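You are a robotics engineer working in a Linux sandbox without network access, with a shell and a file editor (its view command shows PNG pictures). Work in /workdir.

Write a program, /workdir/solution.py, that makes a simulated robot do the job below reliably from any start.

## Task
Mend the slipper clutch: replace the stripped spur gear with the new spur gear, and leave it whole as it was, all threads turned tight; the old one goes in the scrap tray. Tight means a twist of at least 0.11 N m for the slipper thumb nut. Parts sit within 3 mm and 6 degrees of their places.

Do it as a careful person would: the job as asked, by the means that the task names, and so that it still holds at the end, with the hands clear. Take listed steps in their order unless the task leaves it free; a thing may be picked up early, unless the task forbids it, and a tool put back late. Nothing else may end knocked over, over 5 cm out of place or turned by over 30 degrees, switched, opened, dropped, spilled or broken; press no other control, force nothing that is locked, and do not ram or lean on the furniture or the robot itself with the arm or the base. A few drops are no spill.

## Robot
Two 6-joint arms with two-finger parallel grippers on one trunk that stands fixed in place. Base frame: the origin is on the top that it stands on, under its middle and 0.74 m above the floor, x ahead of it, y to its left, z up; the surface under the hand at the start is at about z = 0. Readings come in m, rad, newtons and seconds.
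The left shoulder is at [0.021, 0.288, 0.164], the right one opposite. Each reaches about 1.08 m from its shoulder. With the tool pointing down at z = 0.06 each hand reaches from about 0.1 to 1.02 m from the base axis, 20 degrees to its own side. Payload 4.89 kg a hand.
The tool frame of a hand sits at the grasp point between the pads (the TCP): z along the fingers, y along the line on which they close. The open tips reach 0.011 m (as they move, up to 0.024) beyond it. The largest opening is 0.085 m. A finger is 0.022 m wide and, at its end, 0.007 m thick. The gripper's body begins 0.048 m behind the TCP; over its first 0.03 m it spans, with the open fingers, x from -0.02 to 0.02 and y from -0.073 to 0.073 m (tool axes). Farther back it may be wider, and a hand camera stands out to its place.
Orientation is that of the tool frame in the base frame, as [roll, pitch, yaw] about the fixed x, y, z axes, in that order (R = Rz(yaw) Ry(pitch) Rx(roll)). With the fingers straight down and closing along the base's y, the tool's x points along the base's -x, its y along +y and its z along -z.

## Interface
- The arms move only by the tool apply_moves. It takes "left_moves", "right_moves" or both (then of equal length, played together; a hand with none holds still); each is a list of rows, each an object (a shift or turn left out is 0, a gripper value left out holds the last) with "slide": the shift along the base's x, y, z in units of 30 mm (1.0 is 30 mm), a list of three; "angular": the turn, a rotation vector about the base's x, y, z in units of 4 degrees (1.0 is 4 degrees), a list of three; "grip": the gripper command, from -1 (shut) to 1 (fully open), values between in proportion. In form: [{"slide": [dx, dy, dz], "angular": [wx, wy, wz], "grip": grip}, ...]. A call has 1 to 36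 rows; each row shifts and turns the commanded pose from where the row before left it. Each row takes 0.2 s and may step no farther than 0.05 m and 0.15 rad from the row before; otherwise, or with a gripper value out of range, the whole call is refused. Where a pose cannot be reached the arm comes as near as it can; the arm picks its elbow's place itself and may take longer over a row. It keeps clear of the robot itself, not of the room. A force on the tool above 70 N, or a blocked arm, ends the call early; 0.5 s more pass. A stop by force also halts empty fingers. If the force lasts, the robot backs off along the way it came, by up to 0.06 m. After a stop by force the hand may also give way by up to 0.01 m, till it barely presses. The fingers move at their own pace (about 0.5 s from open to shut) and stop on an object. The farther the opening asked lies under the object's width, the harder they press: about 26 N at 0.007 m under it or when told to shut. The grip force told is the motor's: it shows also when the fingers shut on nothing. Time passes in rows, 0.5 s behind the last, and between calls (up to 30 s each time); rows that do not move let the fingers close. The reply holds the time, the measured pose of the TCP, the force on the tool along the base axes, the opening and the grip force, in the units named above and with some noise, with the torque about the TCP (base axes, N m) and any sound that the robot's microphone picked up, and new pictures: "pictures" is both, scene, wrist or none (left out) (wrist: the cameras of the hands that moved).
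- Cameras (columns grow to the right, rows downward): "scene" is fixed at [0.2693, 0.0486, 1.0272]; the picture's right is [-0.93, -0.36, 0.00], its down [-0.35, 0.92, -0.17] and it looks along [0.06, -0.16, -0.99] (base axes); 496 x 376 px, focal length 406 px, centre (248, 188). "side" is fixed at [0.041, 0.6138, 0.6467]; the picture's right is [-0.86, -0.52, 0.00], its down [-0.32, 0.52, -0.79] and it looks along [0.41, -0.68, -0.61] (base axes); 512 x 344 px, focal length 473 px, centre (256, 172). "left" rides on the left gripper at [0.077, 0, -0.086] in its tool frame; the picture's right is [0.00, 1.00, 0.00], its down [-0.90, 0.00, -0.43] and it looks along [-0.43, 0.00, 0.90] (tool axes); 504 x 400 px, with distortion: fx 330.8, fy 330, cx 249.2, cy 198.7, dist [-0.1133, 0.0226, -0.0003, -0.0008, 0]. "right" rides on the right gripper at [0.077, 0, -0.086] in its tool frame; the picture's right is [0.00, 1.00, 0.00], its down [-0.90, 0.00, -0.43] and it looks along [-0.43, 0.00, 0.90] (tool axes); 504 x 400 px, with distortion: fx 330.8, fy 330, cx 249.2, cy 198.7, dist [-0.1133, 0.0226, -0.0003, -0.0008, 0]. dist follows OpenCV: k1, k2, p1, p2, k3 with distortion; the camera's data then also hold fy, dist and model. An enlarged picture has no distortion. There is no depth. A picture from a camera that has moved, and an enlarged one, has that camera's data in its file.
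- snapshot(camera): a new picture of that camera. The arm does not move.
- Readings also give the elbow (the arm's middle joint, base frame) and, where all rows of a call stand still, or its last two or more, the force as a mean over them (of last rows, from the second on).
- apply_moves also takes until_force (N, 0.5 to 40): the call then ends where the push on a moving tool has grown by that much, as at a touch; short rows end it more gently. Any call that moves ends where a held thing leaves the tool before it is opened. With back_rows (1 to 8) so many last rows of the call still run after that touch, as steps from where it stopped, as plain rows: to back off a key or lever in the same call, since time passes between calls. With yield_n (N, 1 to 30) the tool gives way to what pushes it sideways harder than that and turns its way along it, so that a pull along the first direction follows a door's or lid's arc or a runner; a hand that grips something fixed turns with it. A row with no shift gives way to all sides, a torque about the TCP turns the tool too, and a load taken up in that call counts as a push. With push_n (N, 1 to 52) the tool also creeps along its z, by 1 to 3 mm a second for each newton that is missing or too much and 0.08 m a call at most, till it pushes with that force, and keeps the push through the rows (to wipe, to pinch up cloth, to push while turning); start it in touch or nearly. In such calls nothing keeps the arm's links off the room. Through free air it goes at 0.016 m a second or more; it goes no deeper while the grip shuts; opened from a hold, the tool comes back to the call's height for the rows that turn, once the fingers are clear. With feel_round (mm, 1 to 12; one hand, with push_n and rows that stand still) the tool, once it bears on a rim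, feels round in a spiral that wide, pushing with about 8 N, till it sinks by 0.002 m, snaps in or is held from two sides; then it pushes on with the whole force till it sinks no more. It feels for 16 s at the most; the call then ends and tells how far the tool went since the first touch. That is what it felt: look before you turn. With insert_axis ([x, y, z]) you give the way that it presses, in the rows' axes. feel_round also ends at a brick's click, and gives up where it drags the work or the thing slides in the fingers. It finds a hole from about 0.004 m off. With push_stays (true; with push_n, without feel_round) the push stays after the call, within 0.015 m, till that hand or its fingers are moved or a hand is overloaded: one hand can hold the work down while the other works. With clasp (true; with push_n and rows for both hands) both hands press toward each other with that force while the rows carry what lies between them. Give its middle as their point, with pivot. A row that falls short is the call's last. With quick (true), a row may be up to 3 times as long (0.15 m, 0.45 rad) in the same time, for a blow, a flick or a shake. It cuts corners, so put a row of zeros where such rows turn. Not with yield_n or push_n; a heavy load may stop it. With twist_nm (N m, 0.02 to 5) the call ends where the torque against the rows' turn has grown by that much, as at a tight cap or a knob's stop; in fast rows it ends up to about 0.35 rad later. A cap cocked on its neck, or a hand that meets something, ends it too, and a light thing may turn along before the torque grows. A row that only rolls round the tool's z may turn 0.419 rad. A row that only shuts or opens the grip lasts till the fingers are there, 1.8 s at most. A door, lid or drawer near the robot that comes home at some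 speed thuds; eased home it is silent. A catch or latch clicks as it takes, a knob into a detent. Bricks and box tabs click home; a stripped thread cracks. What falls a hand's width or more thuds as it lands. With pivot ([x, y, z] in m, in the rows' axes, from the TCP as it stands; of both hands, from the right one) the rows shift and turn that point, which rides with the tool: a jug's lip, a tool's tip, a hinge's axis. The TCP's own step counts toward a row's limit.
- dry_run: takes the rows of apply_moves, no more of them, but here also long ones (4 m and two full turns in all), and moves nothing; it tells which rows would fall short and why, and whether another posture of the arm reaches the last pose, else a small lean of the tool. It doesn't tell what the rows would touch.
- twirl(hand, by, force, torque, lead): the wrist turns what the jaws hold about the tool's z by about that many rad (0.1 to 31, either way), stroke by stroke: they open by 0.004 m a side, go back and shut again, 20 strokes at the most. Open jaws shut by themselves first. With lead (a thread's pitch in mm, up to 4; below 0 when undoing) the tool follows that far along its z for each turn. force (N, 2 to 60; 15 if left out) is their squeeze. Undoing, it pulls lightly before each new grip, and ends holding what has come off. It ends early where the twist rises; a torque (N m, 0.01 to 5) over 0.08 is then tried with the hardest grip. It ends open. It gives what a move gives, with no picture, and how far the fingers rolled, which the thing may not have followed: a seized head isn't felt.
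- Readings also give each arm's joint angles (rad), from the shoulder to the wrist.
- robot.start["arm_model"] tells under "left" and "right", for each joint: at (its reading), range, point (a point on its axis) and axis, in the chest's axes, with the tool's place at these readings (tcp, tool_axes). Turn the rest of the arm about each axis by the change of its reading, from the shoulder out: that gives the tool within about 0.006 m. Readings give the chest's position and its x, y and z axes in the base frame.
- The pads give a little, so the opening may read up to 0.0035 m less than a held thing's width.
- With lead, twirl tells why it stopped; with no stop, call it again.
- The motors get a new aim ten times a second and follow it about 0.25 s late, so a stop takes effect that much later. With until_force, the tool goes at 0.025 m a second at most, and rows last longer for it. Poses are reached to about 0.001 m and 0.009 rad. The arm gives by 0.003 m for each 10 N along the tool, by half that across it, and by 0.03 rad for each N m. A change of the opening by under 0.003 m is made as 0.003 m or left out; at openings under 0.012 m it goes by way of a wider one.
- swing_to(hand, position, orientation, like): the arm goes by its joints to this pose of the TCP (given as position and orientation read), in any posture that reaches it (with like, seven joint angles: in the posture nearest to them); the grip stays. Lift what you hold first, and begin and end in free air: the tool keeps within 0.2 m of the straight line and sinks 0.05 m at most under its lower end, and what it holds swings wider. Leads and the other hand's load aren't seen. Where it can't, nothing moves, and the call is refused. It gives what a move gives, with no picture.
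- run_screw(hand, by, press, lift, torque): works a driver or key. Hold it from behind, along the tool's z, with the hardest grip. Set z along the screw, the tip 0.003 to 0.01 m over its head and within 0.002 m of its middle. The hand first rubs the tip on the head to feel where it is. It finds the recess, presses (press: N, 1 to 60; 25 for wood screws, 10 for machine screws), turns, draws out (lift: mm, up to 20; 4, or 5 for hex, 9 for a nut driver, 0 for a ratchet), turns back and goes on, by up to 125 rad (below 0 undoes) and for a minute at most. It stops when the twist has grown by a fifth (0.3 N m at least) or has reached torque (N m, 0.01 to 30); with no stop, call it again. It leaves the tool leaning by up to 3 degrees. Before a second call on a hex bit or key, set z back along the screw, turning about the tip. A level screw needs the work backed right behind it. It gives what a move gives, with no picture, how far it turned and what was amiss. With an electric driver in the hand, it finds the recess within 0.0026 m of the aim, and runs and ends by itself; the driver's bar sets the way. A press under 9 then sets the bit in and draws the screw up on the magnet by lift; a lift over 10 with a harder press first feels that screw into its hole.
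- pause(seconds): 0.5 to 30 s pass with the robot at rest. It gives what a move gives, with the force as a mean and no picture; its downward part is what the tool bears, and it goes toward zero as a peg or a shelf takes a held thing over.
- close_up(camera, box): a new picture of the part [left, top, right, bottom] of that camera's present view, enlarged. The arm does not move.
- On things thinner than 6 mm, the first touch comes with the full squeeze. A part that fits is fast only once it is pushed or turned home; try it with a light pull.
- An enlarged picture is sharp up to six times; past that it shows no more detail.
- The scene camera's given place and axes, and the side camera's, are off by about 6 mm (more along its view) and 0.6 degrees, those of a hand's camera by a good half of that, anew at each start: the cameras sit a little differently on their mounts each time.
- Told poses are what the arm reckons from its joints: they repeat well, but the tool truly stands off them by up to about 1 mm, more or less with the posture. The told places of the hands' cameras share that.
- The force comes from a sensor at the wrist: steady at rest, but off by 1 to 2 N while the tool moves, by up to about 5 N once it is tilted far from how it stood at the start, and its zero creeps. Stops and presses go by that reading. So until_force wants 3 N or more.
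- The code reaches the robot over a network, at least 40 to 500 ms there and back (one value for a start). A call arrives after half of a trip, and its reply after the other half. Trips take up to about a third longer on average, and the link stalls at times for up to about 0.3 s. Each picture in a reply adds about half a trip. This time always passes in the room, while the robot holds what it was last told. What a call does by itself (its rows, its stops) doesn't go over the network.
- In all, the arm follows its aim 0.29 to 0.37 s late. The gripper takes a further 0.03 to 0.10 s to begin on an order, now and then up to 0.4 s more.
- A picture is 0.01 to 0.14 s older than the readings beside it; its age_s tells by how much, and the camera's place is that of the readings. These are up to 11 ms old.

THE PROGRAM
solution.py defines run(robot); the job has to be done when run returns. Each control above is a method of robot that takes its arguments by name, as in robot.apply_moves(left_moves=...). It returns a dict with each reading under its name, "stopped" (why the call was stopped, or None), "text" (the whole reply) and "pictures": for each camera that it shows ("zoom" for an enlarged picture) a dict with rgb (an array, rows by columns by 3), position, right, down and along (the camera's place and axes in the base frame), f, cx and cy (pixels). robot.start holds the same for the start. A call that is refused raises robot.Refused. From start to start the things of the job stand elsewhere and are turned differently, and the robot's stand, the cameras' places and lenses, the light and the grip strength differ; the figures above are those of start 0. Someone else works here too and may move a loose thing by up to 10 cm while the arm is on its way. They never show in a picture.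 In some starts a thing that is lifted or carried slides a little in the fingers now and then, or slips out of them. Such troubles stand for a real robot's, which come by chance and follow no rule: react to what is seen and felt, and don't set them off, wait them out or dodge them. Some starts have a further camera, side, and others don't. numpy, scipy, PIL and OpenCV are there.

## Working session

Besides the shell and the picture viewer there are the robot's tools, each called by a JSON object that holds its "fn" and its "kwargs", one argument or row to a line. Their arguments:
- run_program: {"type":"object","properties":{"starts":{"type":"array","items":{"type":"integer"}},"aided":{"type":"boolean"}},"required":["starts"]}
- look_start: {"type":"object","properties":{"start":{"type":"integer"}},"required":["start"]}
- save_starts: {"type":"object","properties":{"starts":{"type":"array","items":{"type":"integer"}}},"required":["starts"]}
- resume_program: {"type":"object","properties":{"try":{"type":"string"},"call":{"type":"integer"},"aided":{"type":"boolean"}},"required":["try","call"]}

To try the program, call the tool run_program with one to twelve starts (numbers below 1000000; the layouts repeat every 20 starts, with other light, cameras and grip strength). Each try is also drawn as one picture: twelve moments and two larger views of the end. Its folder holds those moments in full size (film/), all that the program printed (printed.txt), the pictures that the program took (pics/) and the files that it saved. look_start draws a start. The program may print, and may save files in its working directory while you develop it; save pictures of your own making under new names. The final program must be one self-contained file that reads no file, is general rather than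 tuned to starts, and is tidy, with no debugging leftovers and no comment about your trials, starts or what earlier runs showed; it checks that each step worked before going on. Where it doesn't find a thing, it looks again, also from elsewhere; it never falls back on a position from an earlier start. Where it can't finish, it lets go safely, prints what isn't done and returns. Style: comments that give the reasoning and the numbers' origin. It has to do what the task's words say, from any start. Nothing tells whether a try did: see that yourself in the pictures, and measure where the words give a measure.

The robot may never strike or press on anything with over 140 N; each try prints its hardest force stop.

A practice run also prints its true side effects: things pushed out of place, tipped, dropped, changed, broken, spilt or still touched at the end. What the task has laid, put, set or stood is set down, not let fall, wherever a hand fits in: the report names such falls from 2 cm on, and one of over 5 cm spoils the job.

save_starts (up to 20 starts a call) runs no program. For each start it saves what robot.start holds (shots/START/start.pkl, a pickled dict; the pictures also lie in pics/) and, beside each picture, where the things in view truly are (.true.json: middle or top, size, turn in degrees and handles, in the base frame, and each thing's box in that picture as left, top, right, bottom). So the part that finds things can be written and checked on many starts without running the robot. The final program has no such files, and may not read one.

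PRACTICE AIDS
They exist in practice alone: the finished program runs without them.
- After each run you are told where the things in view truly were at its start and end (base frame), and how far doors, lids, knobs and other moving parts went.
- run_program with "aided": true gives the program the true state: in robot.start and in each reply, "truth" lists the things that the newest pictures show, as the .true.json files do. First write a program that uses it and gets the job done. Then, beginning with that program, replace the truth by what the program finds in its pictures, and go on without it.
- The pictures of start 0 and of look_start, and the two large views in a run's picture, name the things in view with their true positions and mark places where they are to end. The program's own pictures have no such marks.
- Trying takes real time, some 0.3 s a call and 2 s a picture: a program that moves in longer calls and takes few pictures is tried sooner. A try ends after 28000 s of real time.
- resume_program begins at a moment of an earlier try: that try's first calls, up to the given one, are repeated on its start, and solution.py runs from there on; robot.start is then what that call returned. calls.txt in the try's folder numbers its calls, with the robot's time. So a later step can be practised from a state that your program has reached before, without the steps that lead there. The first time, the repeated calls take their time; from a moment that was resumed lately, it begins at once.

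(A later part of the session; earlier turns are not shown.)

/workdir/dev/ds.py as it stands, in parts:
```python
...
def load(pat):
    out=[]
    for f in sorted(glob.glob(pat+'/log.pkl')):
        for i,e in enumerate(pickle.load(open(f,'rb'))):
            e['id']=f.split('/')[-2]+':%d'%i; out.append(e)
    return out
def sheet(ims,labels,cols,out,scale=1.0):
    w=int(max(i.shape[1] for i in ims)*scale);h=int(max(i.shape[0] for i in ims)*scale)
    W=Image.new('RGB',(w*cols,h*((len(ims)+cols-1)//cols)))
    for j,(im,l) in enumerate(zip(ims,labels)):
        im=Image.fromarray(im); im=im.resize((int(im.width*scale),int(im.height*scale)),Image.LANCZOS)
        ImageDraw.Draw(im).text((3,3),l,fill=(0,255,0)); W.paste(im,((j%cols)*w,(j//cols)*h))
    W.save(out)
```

View /tmp/a.png

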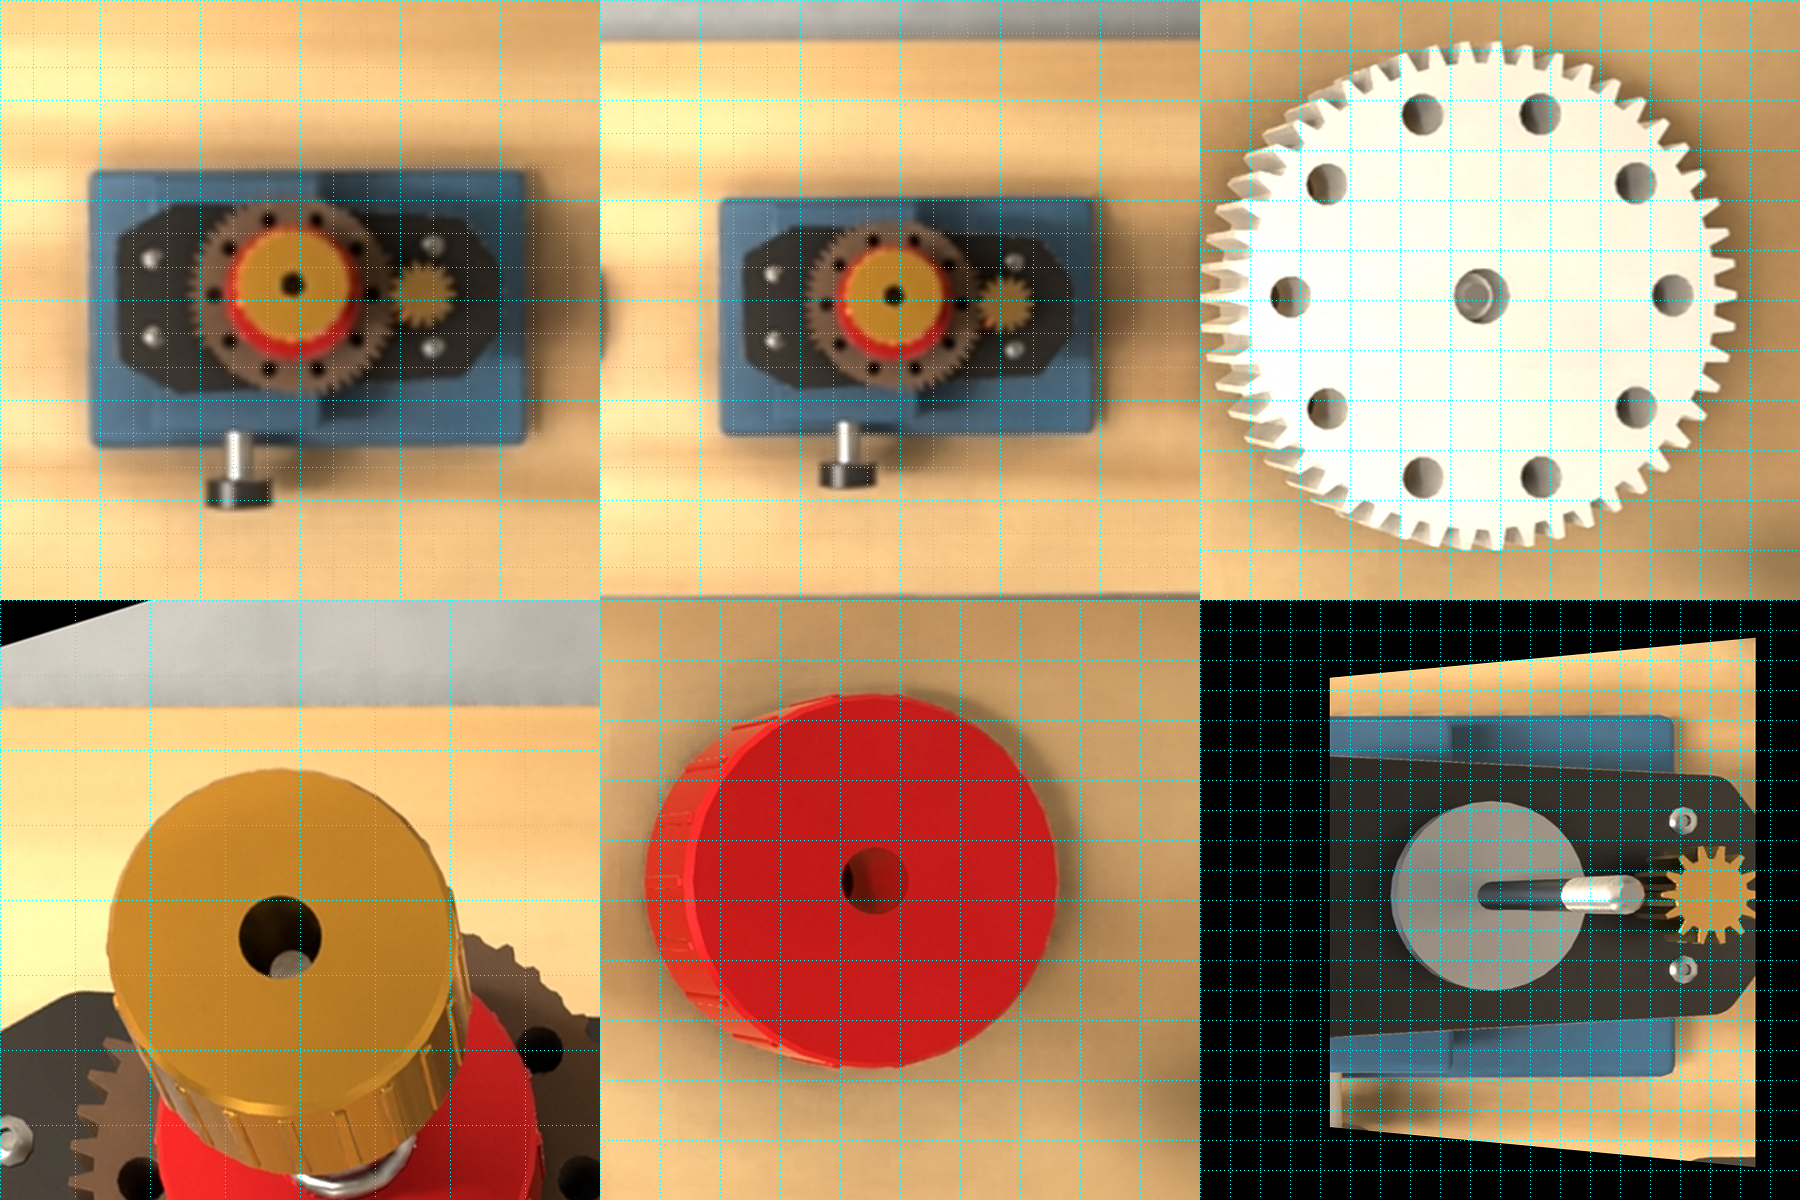

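```bash
cd /workdir && ls && ls dev runs && cat dev/skel.py && cat dev/ds.py dev/rect.py dev/mont.py && nproc && free -g
```

```text
dev
pics
runs
shots
solution.py
start0
dev:
base.py
base2.py
ds.py
mont.py
rect.py
skel.py

runs:
002_start0
003_start0
004_start0
005_start0
006_start0
007_start0
008_start0
009_start18
009_start3
009_start4
009_start5
010_start3
011_start0
011_start1
011_start10
011_start11
011_start12
011_start13
011_start14
011_start16
011_start17
011_start2
011_start7
011_start9
import numpy as np, cv2, pickle, time
from scipy.spatial.transform import Rotation as Rot
def down(yaw=0.0, tilt=0.0):
    return Rot.from_euler('z',yaw)*Rot.from_euler('y',tilt)*Rot.from_euler('xyz',[np.pi,0,np.pi])
def reach(w): return np.interp(w,[0,0.014,0.024,0.032,0.05,0.06,0.085],[0.0237,0.024,0.0238,0.023,0.0206,0.0185,0.0106])
def proj(c,P):
    d=np.array(P)-c['position']; x=d@c['right']/(d@c['along']); y=d@c['down']/(d@c['along'])
    if 'dist' in c:
        k1,k2,p1,p2,k3=c['dist']; r=x*x+y*y; g=1+k1*r+k2*r*r+k3*r**3
        x,y=x*g+2*p1*x*y+p2*(r+2*x*x),y*g+p1*(r+2*y*y)+2*p2*x*y
    return np.array([c['cx']+c['f']*x,c['cy']+c.get('fy',c['f'])*y])
class A:
    def __init__(s,robot,hand):
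        s.r=robot; s.h=hand; s.last=robot.start; s.sync()
    def pos(s): return np.array(s.last[s.h+'_position'])
    def rot(s): return Rot.from_euler('xyz',s.last[s.h+'_orientation'])
    def sync(s): s.p=s.pos(); s.R=s.rot()
    def rows(s,rows,**k):
        s.last=s.r.apply_moves(**{s.h+'_moves':rows},**k)
        ex=[l for l in s.last['text'].split('\n') if not l.startswith(('right_','left_','chest','t:','left joints','right joints','stopped','head pan','stops so far'))]
        if ex: print('   TEXT',ex)
        return s.last
    def mk(s,p,R,step,astep):
        d=np.array(p)-s.p; w=(R*s.R.inv()).as_rotvec()
        n=int(max(1,np.ceil(np.linalg.norm(d)/step),np.ceil(np.linalg.norm(w)/astep)))
        return [{'slide':list(d/n/0.03),'angular':list(w/n/np.radians(4))}]*n
    def go(s,p=None,R=None,step=0.03,astep=0.14,**k):
        p=s.p if p is None else np.array(p,float); R=s.R if R is None else R
        rows=s.mk(p,R,step,astep)
        while rows:
            o=s.rows(rows[:36],**k); rows=rows[36:]
            if o['stopped']: break
        s.p,s.R=p,R
        if o['stopped']:
            s.sync()
            if 'as much as was asked' not in o['stopped']: print('STOP',o['t'],s.pos(),o['stopped'])
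        elif np.linalg.norm(s.pos()-p)>0.003: print('SHORT',p,s.pos()); s.sync()
        return o['stopped']
    def fine(s,p):
        for i in range(4):
            e=np.array(p)-s.pos()
            if np.linalg.norm(e[:2])<0.00035: break
            s.rows([{'slide':list(0.7*e/0.03)}])
    def dry(s,p,R):
        o=s.r.dry_run(**{s.h+'_moves':s.mk(p,R,1,3.2)}); return o
    def grip(s,w): return s.rows([{'grip':float(np.clip(w/0.085*2-1,-1,1))}])
    def show(s,tag=''):
        o=s.last;h=s.h
        print(tag,'t',o['t'],'p',o[h+'_position'],'F',o[h+'_contact_force'],'T',o[h+'_ft_torque'],'open',o[h+'_opening'],'gf',o[h+'_gripper_force'],'stop',str(o['stopped'])[:30])
NAMES={'nut':'slipper thumb nut','spring':'slipper spring','plate':'slipper plate','old':'stripped spur gear','new':'new spur gear','tray':'scrap tray'}
DIM={'nut':(0.024,0.014,0.112,0.002),'spring':(0.014,0.014,0.098,0.001),'plate':(0.032,0.009,0.089,0.001),'old':(0.051,0.008,0.081,0.0),'new':(0.051,0.008,0.081,-0.002)}
def run(robot):
    import sys; sys.stdout=open('out.txt','w')
    LOG=[]
    try: job(robot,LOG)
    finally: sys.stdout.flush(); pickle.dump(LOG,open('log.pkl','wb'))
def job(robot,LOG):
    T={}
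    def upd(o):
        for t in o.get('truth',[]):
            if 'centre' in t:
                n=t['name']
                if n in T and np.linalg.norm(np.array(T[n]['centre'])-t['centre'])>0.004 and n!=NAMES.get(held[0]): print('MOVED',a.last['t'],n,np.round(np.array(T[n]['centre'])-S0,3),np.round(np.array(t['centre'])-S0,3),t['yaw'],t['tilt'],'hand',np.round(a.pos()-S0,3))
                T[n]=t
    held=[None]
    a=A(robot,'left'); b=A(robot,'right'); upd(robot.start); S0=np.array(T['new spur gear']['centre'])*[1,1,0]-[0,0.135,0]
    def C(n): return np.array(T[NAMES[n]]['centre'])
    def look(tag,n=None,P=None,size=None,full=True):
        o=robot.snapshot(camera='left'); upd(o); c=o['pictures']['left']; z=None
        if n or P is not None:
            if P is None: P=C(n)
            size=size or DIM[n][0]/2+0.010
            u=proj(c,P); half=max(42,size*c['f']/((P-c['position'])@c['along'])*1.26)
            bx=[int(max(0,u[0]-half)),int(max(0,u[1]-half*.79)),int(min(504,u[0]+half)),int(min(400,u[1]+half*.79))]
            if bx[2]-bx[0]>20 and bx[3]-bx[1]>20: z=robot.close_up(camera='left',box=bx)['pictures']['zoom']
        LOG.append(dict(tag=tag,n=n,full=c,zoom=z,truth=dict(T),p=a.pos(),R=a.rot().as_matrix(),open=a.last['left_opening']))
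        if held[0] and NAMES[held[0]] in T:
            t=T[NAMES[held[0]]]; print('  inhand',tag,held[0],np.round(a.rot().inv().apply(C(held[0])-a.pos())*1000,1),'tilt',t['tilt'],'open',a.last['left_opening'])
    b.go(b.p*[1,1,0]+[0,0,0.52],step=0.045); b.go([0.47,-0.28,0.52],step=0.045)
    a.go(a.p*[1,1,0]+[0,0,0.38],step=0.045)
    S=C('new')*[1,1,0]-[0,0.135,0]; U=np.array([0,0,1.])
    R=down(-np.pi/2)
    a.go(S+[0.04,0,0.31],down(0,0.2),step=0.045); look('over')
    a.grip(0.05)
    a.go(S+0.21*U,R); look('cal','nut')
    a.go(S+0.21*U,down(0.3)); look('cal','nut')
    a.go(S+0.16*U,down(0.3)); look('cal','nut')
    a.go(S+0.16*U,down(-0.9)); look('cal','nut')
    a.go(S+0.16*U,down(-2.9)); look('cal','nut')
    a.go(S+0.21*U+[0.03,0.02,0],R); look('cal','nut')
    a.go(S+0.18*U+[-0.02,-0.02,0],R); look('cal','nut')
    a.go(S+0.16*U,R); a.grip(0); a.go(S+0.145*U,step=0.001,until_force=3); a.show('touchtop'); a.go(S+0.16*U); a.grip(0.036)
    a.go(S+(0.114+reach(0.024))*U,R); look('at','nut')
    for i in range(5):
        a.last=o=robot.twirl(hand='left',by=-31,lead=-0.8); a.sync(); a.show('twirl %s'%o['fingers rolled'])
        if o['stopped']: break
    held[0]='nut'; a.grip(0); look('held','nut')
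    def carry(n,xy,R):
        for p,r in [(a.p*[1,1,0]+0.165*U,a.R),(np.array([*xy,0.165]),R)]:
            if abs((r*a.R.inv()).magnitude())>2.5: a.go(R=down(0.0))
            st=a.go(p,r); look('carry',n)
            if st or a.last['left_opening']<0.005:
                robot.pause(seconds=1); look('dropped',n); t=T[NAMES[n]]; print('DROP',n,t['centre'],np.round(C(n)-S,3),t['tilt'],t['yaw']); held[0]=None
                return False
        return True
    def put(n,xy,z,R):
        if not carry(n,xy,R): return False
        zz=z+DIM[n][3]+reach(DIM[n][0])
        a.go([*xy,zz+0.012]); look('low',n)
        a.go([*xy,zz-0.004],step=0.001,until_force=3); a.show('set '+n)
        a.grip(DIM[n][0]+(0.005 if n=='old' else 0.012)); a.go([*xy,0.075]); look('put',n); held[0]=None; a.go([*xy,0.165]); return True
    def pick(n,R):
        w,h,z0,dz=DIM[n]
        a.grip(w+0.014)
        for k in range(6):
            P=C(n); 
            if T[NAMES[n]]['tilt']>8:
                print('TILTED',n,T[NAMES[n]])
                for y in (0,-1.5,-3): a.go([*P[:2],0.165],down(y)); look('tilted',n)
                return False
            a.go(a.p*[1,1,0]+0.165*U); a.go([*P[:2],0.165],R); look('high',n)
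            if np.linalg.norm(C(n)-P)>0.002: continue
            zg=P[2]-h/2+dz+reach(w)
            if P[2]<0.05:
                a.go([*P[:2],zg+0.035]); look('hover',n)
                if np.linalg.norm(C(n)-P)>0.002: continue
                zg=max(zg,0.01+reach(w))
            a.go([*P[:2],zg]); look('at',n)
            if np.linalg.norm(C(n)-P)>0.002: continue
            a.grip(0); held[0]=n; look('held',n); return True
    spots={'nut':S+[0.065,0.085,0],'spring':S+[0.068,-0.095,0],'plate':S+[0.06,0.17,0] if S[0]>0.2 else S+[-0.055,0.085,0]}
    if not put('nut',spots['nut'][:2],0.009,R) and C('nut')[2]>0.05: return
    for n in ('spring','plate'):
        T.setdefault(NAMES[n],{'centre':[*S[:2],0.105],'tilt':0})
        if not pick(n,R): return
        if not put(n,spots[n][:2],0.009,R) and C(n)[2]>0.05: return
    for k in range(3):
        if not pick('old',R): return
        P=C('tray')
        y=0 if 'every' in a.dry(P*[1,1,0]+0.033*U,down(0))['text'] else -3.1
        if put('old',P[:2],0.012,down(y)): break
    a.go(S+0.165*U,R); look('hub',P=S+0.09*U,size=0.03)
    for n in ('new','plate','spring','nut'):
        w,h,z0,dz=DIM[n]
        for k in range(3):
            if not pick(n,R): return
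            if carry(n,S[:2],R): break
        off=dz+reach(w)
        Rn=down(-np.pi/2+0.065) if n=='new' else R
        a.go(S+0.20*U,Rn); look('stack',P=S+(z0+0.004)*U,size=0.03)
        a.go(S+(0.126+off)*U); a.fine(a.p); look('above',n)
        a.go(S+(z0+off-0.002)*U,step=0.001,until_force=5); a.show('insert '+n+' %.4f'%(a.pos()[2]-off-z0)); look('in',n)
        if n=='nut': break
        if a.pos()[2]-off-z0>0.003: a.rows([{}]*3,push_n=5,feel_round=2); a.sync(); a.show('feel %.4f'%(a.pos()[2]-off-z0))
        a.grip(w+0.01); a.go(S+0.165*U,R); look('done',n); held[0]=None
    for i in range(0):
        a.last=o=robot.twirl(hand='left',by=31,lead=0.8,torque=0.15); a.sync(); a.show('twirl %s'%o['fingers rolled']); look('tw','nut')
        if o['stopped']: break
    a.grip(0.04); a.go(S+0.2*U); look('end','nut')
import pickle,glob,numpy as np
from PIL import Image, ImageDraw
def load(pat):
    out=[]
    for f in sorted(glob.glob(pat+'/log.pkl')):
        for i,e in enumerate(pickle.load(open(f,'rb'))):
            e['id']=f.split('/')[-2]+':%d'%i; out.append(e)
    return out
def sheet(ims,labels,cols,out,scale=1.0):
    w=int(max(i.shape[1] for i in ims)*scale);h=int(max(i.shape[0] for i in ims)*scale)
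    W=Image.new('RGB',(w*cols,h*((len(ims)+cols-1)//cols)))
    for j,(im,l) in enumerate(zip(ims,labels)):
        im=Image.fromarray(im); im=im.resize((int(im.width*scale),int(im.height*scale)),Image.LANCZOS)
        ImageDraw.Draw(im).text((3,3),l,fill=(0,255,0)); W.paste(im,((j%cols)*w,(j//cols)*h))
    W.save(out)
import sys; sys.path.insert(0,'dev')
from ds import *
import cv2
def projn(c,P):
    d=P-c['position']; x=d@c['right']/(d@c['along']); y=d@c['down']/(d@c['along'])
    if 'dist' in c:
        k1,k2,p1,p2,k3=c['dist']; r=x*x+y*y; g=1+k1*r+k2*r*r+k3*r**3
        x,y=x*g+2*p1*x*y+p2*(r+2*x*x),y*g+p1*(r+2*y*y)+2*p2*x*y
    return np.stack([c['cx']+c['f']*x,c['cy']+c.get('fy',c['f'])*y],-1)
def ortho(c,C,half,n=600,grid=0.005):
    g=(np.arange(n)-n/2)/n*2*half
    P=np.stack([C[0]-g[:,None]+0*g,C[1]-g[None,:]+0*g[:,None],np.full((n,n),C[2])],-1)
    u=projn(c,P).astype(np.float32)
    im=cv2.remap(c['rgb'],u[...,0],u[...,1],cv2.INTER_CUBIC).copy()
    for k in np.arange(-half//grid*grid,half,grid):
        i=int(round(n/2+k/half*n/2))
        if 0<=i<n: im[i,::4]=(0,255,255); im[::4,i]=(0,255,255)
    return im
if __name__=='__main__':
    D=load('runs/011_start0')
    print([(i,e['tag'],e['n']) for i,e in enumerate(D)])
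    S=np.array([0.262,-0.018,0])
    g=lambda t,n,k=0:[e for e in D if e['tag']==t and e['n']==n][k]
    ims=[ortho(D[0]['full'],S+[0,0,0.017],0.09,grid=0.01),ortho(D[0]['full'],S+[0,0,0.073],0.09,grid=0.01),ortho(g('hover','new')['zoom'],S+[0,0.135,0.024],0.03),
      ortho(g('cal','nut',2)['zoom'],S+[0,0,0.126],0.02),ortho(g('hover','plate')['zoom'],S+[0.06,0.17,0.018],0.025),ortho(g('hub',None)['zoom'],S+[0,0,0.081],0.05)]
    sheet(ims,['']*6,3,'/tmp/a.png')
import sys
from PIL import Image, ImageDraw
out=sys.argv[1]; cols=int(sys.argv[2]); fs=sys.argv[3:]
ims=[]
for f in fs:
    rot=f.endswith('@'); f=f.rstrip('@')
    im=Image.open(f).convert('RGB')
    if rot: im=im.rotate(180)
    ImageDraw.Draw(im).text((3,3),'/'.join(f.split('/')[-3:]),fill=(0,255,0))
    ims.append(im)
w=max(i.width for i in ims);h=max(i.height for i in ims)
W=Image.new('RGB',(w*cols,h*((len(ims)+cols-1)//cols)))
for j,im in enumerate(ims): W.paste(im,((j%cols)*w,(j//cols)*h))
W.save(out)
2
               total        used        free      shared  buff/cache   available
Mem:               3           0           3           0           0           3
Swap:              0           0           0
```

View /workdir/start0/pics/000_scene.png

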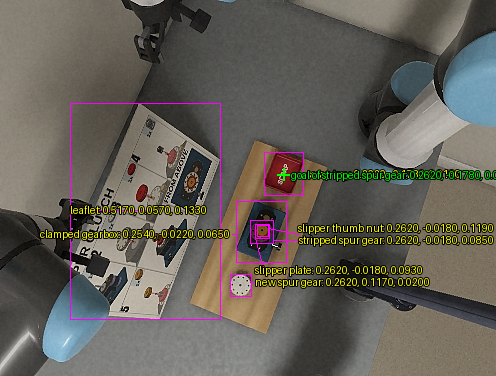

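```bash
cd /workdir && cat > /tmp/v.py <<'E'
import sys; sys.path.insert(0,'dev')
from ds import *
D=load('runs/011*')+load('runs/009*')
print(len(D))
ov=[e for e in D if e['tag']=='over']
sheet([e['full']['rgb'] for e in ov],[e['id'] for e in ov],4,'/tmp/a.png',0.9)
d=load('runs/011_start2')
print([(i,e['tag'],e['n']) for i,e in enumerate(d)])
E
python3 /tmp/v.py
```

```text
1238
[(0, 'over', None), (1, 'cal', 'nut'), (2, 'cal', 'nut'), (3, 'cal', 'nut'), (4, 'cal', 'nut'), (5, 'cal', 'nut'), (6, 'cal', 'nut'), (7, 'cal', 'nut'), (8, 'at', 'nut'), (9, 'held', 'nut'), (10, 'carry', 'nut'), (11, 'carry', 'nut'), (12, 'low', 'nut'), (13, 'put', 'nut'), (14, 'high', 'spring'), (15, 'at', 'spring'), (16, 'held', 'spring'), (17, 'carry', 'spring'), (18, 'carry', 'spring'), (19, 'low', 'spring'), (20, 'put', 'spring'), (21, 'high', 'plate'), (22, 'at', 'plate'), (23, 'held', 'plate'), (24, 'carry', 'plate'), (25, 'carry', 'plate'), (26, 'low', 'plate'), (27, 'put', 'plate'), (28, 'high', 'old'), (29, 'at', 'old'), (30, 'held', 'old'), (31, 'carry', 'old'), (32, 'carry', 'old'), (33, 'low', 'old'), (34, 'put', 'old'), (35, 'hub', None), (36, 'high', 'new'), (37, 'hover', 'new'), (38, 'at', 'new'), (39, 'held', 'new'), (40, 'carry', 'new'), (41, 'carry', 'new'), (42, 'stack', None), (43, 'above', 'new'), (44, 'in', 'new'), (45, 'done', 'new'), (46, 'high', 'plate'), (47, 'hover', 'plate'), (48, 'at', 'plate'), (49, 'held', 'plate'), (50, 'carry', 'plate'), (51, 'carry', 'plate'), (52, 'stack', None), (53, 'above', 'plate'), (54, 'in', 'plate'), (55, 'done', 'plate'), (56, 'high', 'spring'), (57, 'hover', 'spring'), (58, 'at', 'spring'), (59, 'held', 'spring'), (60, 'carry', 'spring'), (61, 'carry', 'spring'), (62, 'stack', None), (63, 'above', 'spring'), (64, 'in', 'spring'), (65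, 'done', 'spring'), (66, 'high', 'nut'), (67, 'hover', 'nut'), (68, 'at', 'nut'), (69, 'held', 'nut'), (70, 'carry', 'nut'), (71, 'carry', 'nut'), (72, 'stack', None), (73, 'above', 'nut'), (74, 'in', 'nut'), (75, 'end', 'nut')]
```

View /tmp/a.png

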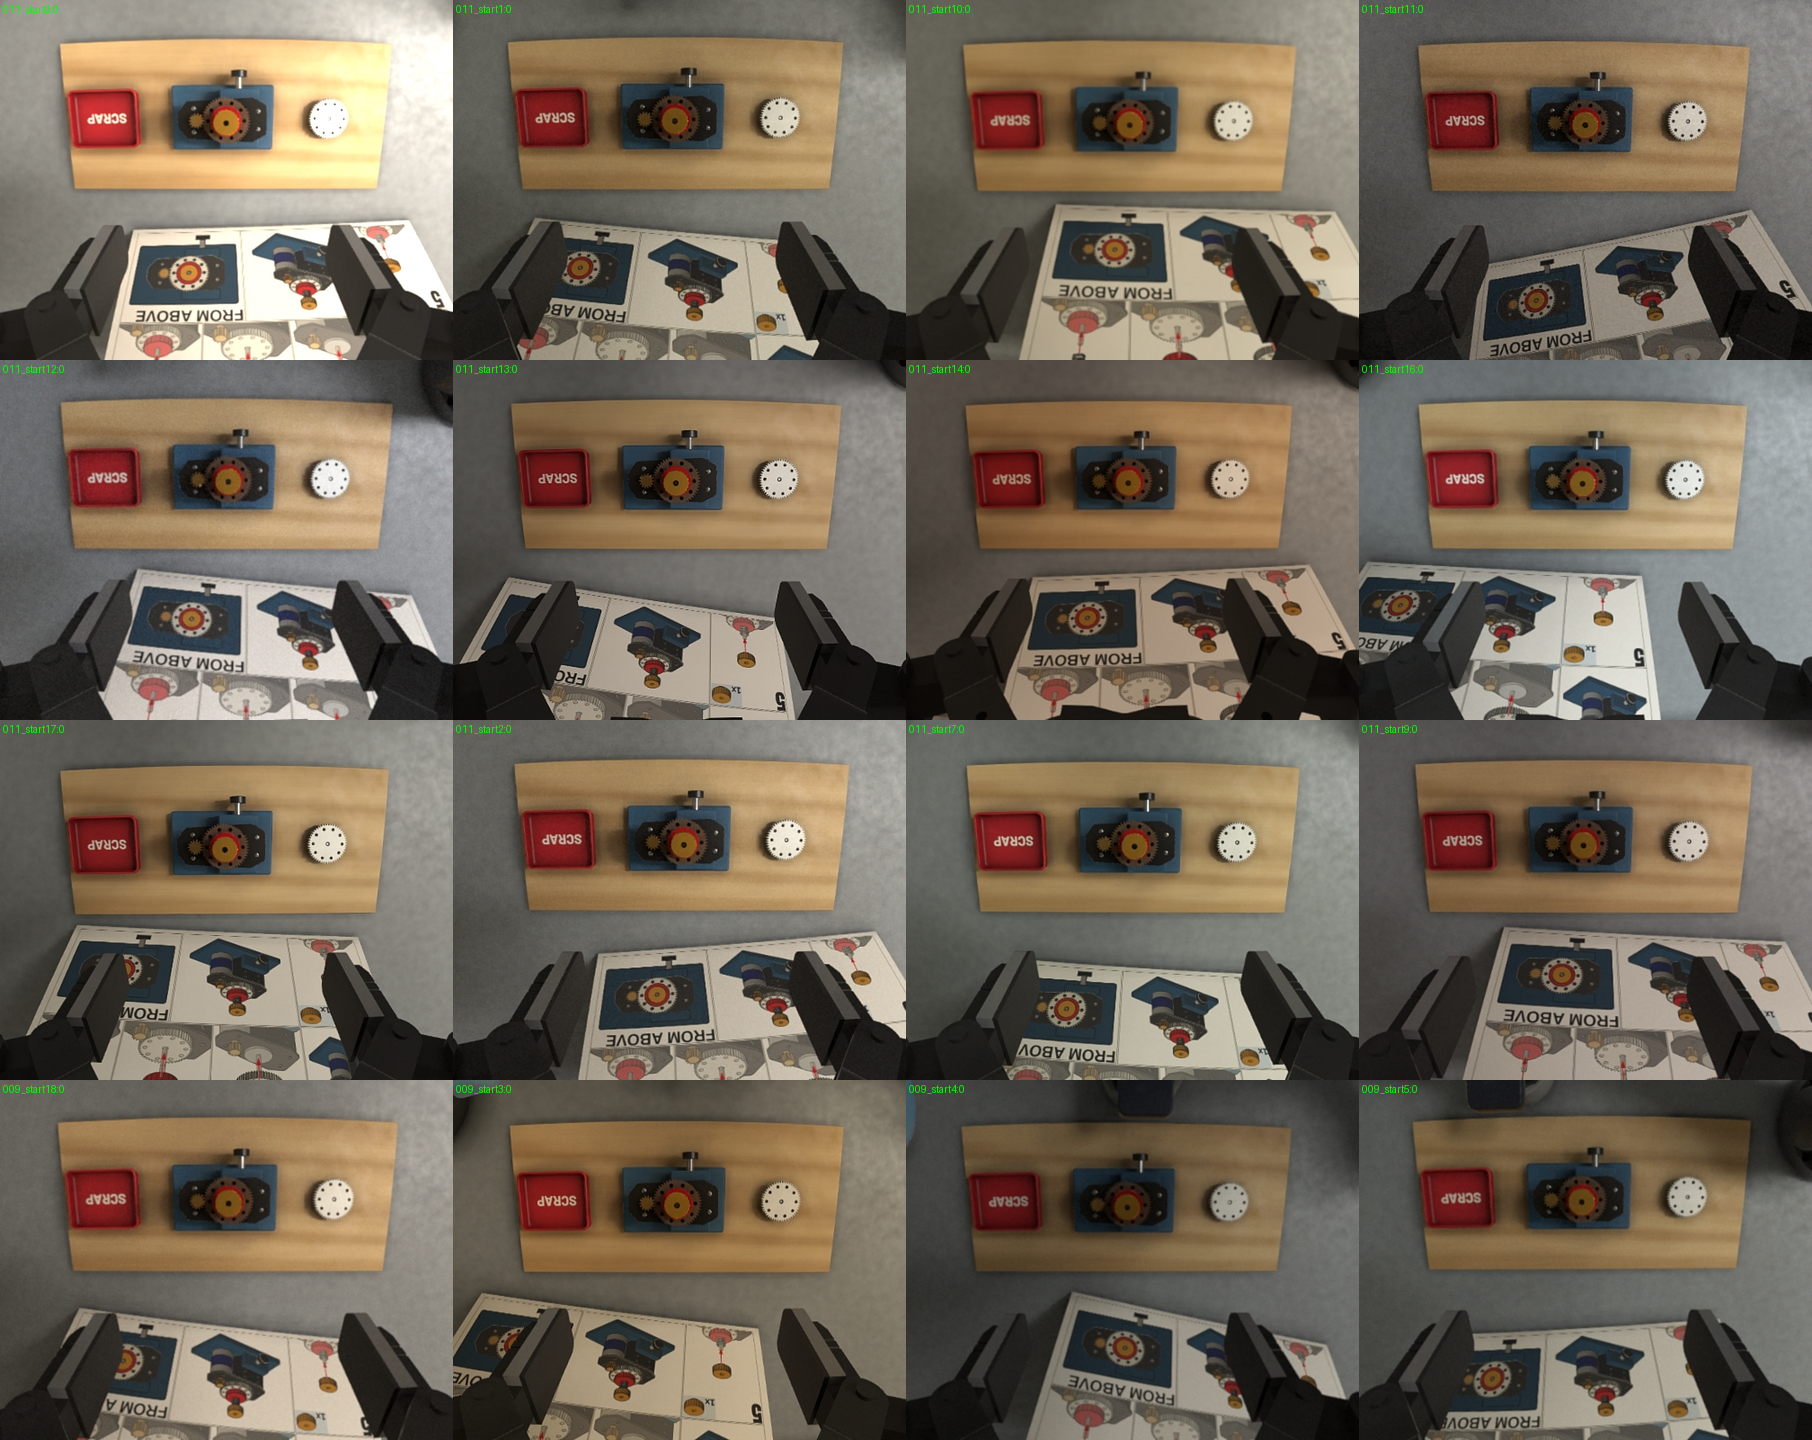

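```bash
cd /workdir && cat > /tmp/v.py <<'E'
import sys; sys.path.insert(0,'dev')
from ds import *
d=load('runs/011_start2')
d=[e for e in d if e['zoom'] is not None and e['tag'] not in('carry',)]
sheet([e['zoom']['rgb'] for e in d],[e['id'][10:]+' '+e['tag']+' '+str(e['n']) for e in d],9,'/tmp/a.png',0.42)
E
python3 /tmp/v.py
```

```text
(no output)
```

View /tmp/a.png

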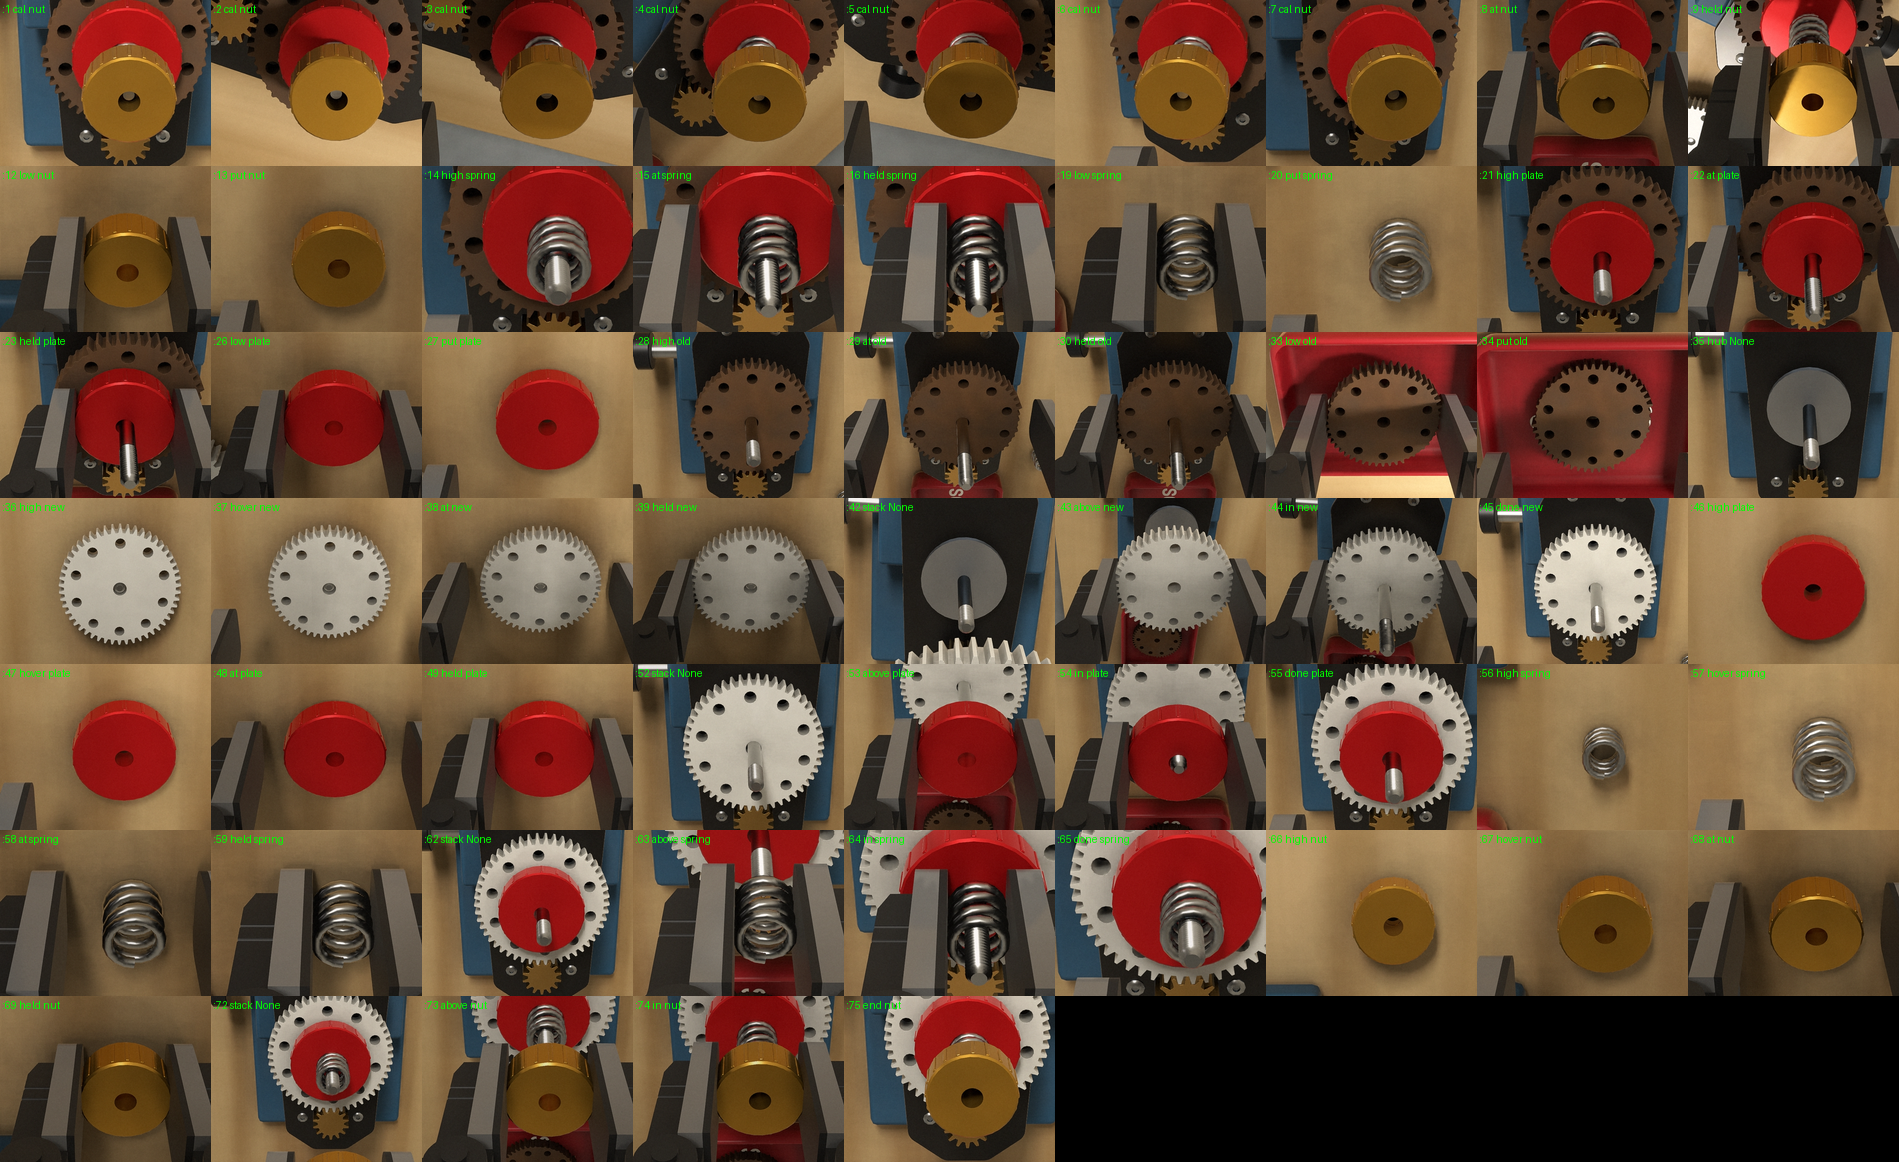

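```bash
cd /workdir && cat > /tmp/v.py <<'E'
import sys; sys.path.insert(0,'dev')
from ds import *
d=load('runs/011_start2'); d0=load('runs/011_start0'); d1=load('runs/011_start11')
g=lambda D,t,n,k=0:[e for e in D if e['tag']==t and e['n']==n][k]
L=[g(d,'hover','spring'),g(d0,'hover','spring'),g(d1,'hover','spring'),g(d,'at','spring',0),g(d,'hover','nut'),g(d0,'hover','nut'),g(d1,'hover','nut'),g(d,'hover','plate')]
sheet([e['zoom']['rgb'] for e in L],[e['id'][4:]+' '+e['tag']+' '+str(e['n']) for e in L],4,'/tmp/a.png',0.95)
print({k:v for k,v in L[0]['zoom'].items() if k!='rgb'}); print({k:v for k,v in L[0]['full'].items() if k!='rgb'}); print(L[0]['truth'])
E
python3 /tmp/v.py
```

```text
{'position': array([0.3805, 0.0628, 0.1552]), 'right': array([ 1.    , -0.0031,  0.0022]), 'down': array([-0.0037, -0.9025,  0.4308]), 'along': array([ 7.000e-04, -4.308e-01, -9.025e-01]), 'f': 1829.2, 'cx': 261.3, 'cy': 104.0, 'age_s': 0.094}
{'position': array([0.3806, 0.0628, 0.1553]), 'right': array([ 1.    , -0.003 ,  0.0021]), 'down': array([-0.0036, -0.9025,  0.4307]), 'along': array([ 6.000e-04, -4.307e-01, -9.025e-01]), 'f': 330.8, 'cx': 249.2, 'cy': 198.7, 'fy': 330.0, 'dist': array([-0.1133,  0.0226, -0.0003, -0.0008,  0.    ]), 'model': 'radial', 'age_s': 0.101}
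{'new spur gear': {'name': 'new spur gear', 'centre': [0.312, 0.082, 0.085], 'size': [0.051, 0.051, 0.008], 'yaw': -86.0, 'tilt': 0, 'foot_top_z': [0.081, 0.089]}, 'slipper plate': {'name': 'slipper plate', 'centre': [0.311, 0.082, 0.094], 'size': [0.032, 0.032, 0.009], 'yaw': -90.0, 'tilt': 0, 'foot_top_z': [0.089, 0.098]}, 'slipper thumb nut': {'name': 'slipper thumb nut', 'centre': [0.376, 0.167, 0.016], 'size': [0.024, 0.024, 0.014], 'yaw': 88.0, 'tilt': 0, 'foot_top_z': [0.009, 0.023]}, 'stripped spur gear': {'name': 'stripped spur gear', 'centre': [0.311, -0.077, 0.016], 'size': [0.051, 0.051, 0.008], 'yaw': 0.0, 'tilt': 0, 'foot_top_z': [0.012, 0.02]}, 'leaflet': {'name': 'leaflet', 'centre': [0.559, 0.176, 0.133], 'size': [0.42, 0.193, 0.265], 'yaw': -85.0, 'tilt': 0, 'foot_top_z': [0.0, 0.265]}, 'scrap tray': {'name': 'scrap tray', 'centre': [0.312, -0.078, 0.018], 'size': [0.092, 0.076, 0.018], 'yaw': -90.0, 'tilt': 0, 'foot_top_z': [0.009, 0.027]}, 'clamped gearbox': {'name': 'clamped gearbox', 'centre': [0.304, 0.078, 0.065], 'size': [0.132, 0.1, 0.113], 'yaw': -90.0, 'tilt': 0, 'foot_top_z': [0.009, 0.122]}, 'repair board': {'name': 'repair board', 'centre': [0.312, 0.082, 0.012], 'size': [0.44, 0.2, 0.023], 'yaw': -90.0, 'tilt': 0, 'foot_top_z': [0.0, 0.023]}, 'slipper spring': {'name': 'slipper spring', 'centre': [0.38, -0.013, 0.016], 'size': [0.014, 0.014, 0.014], 'yaw': -90.0, 'tilt': 0, 'foot_top_z': [0.009, 0.023]}}
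```

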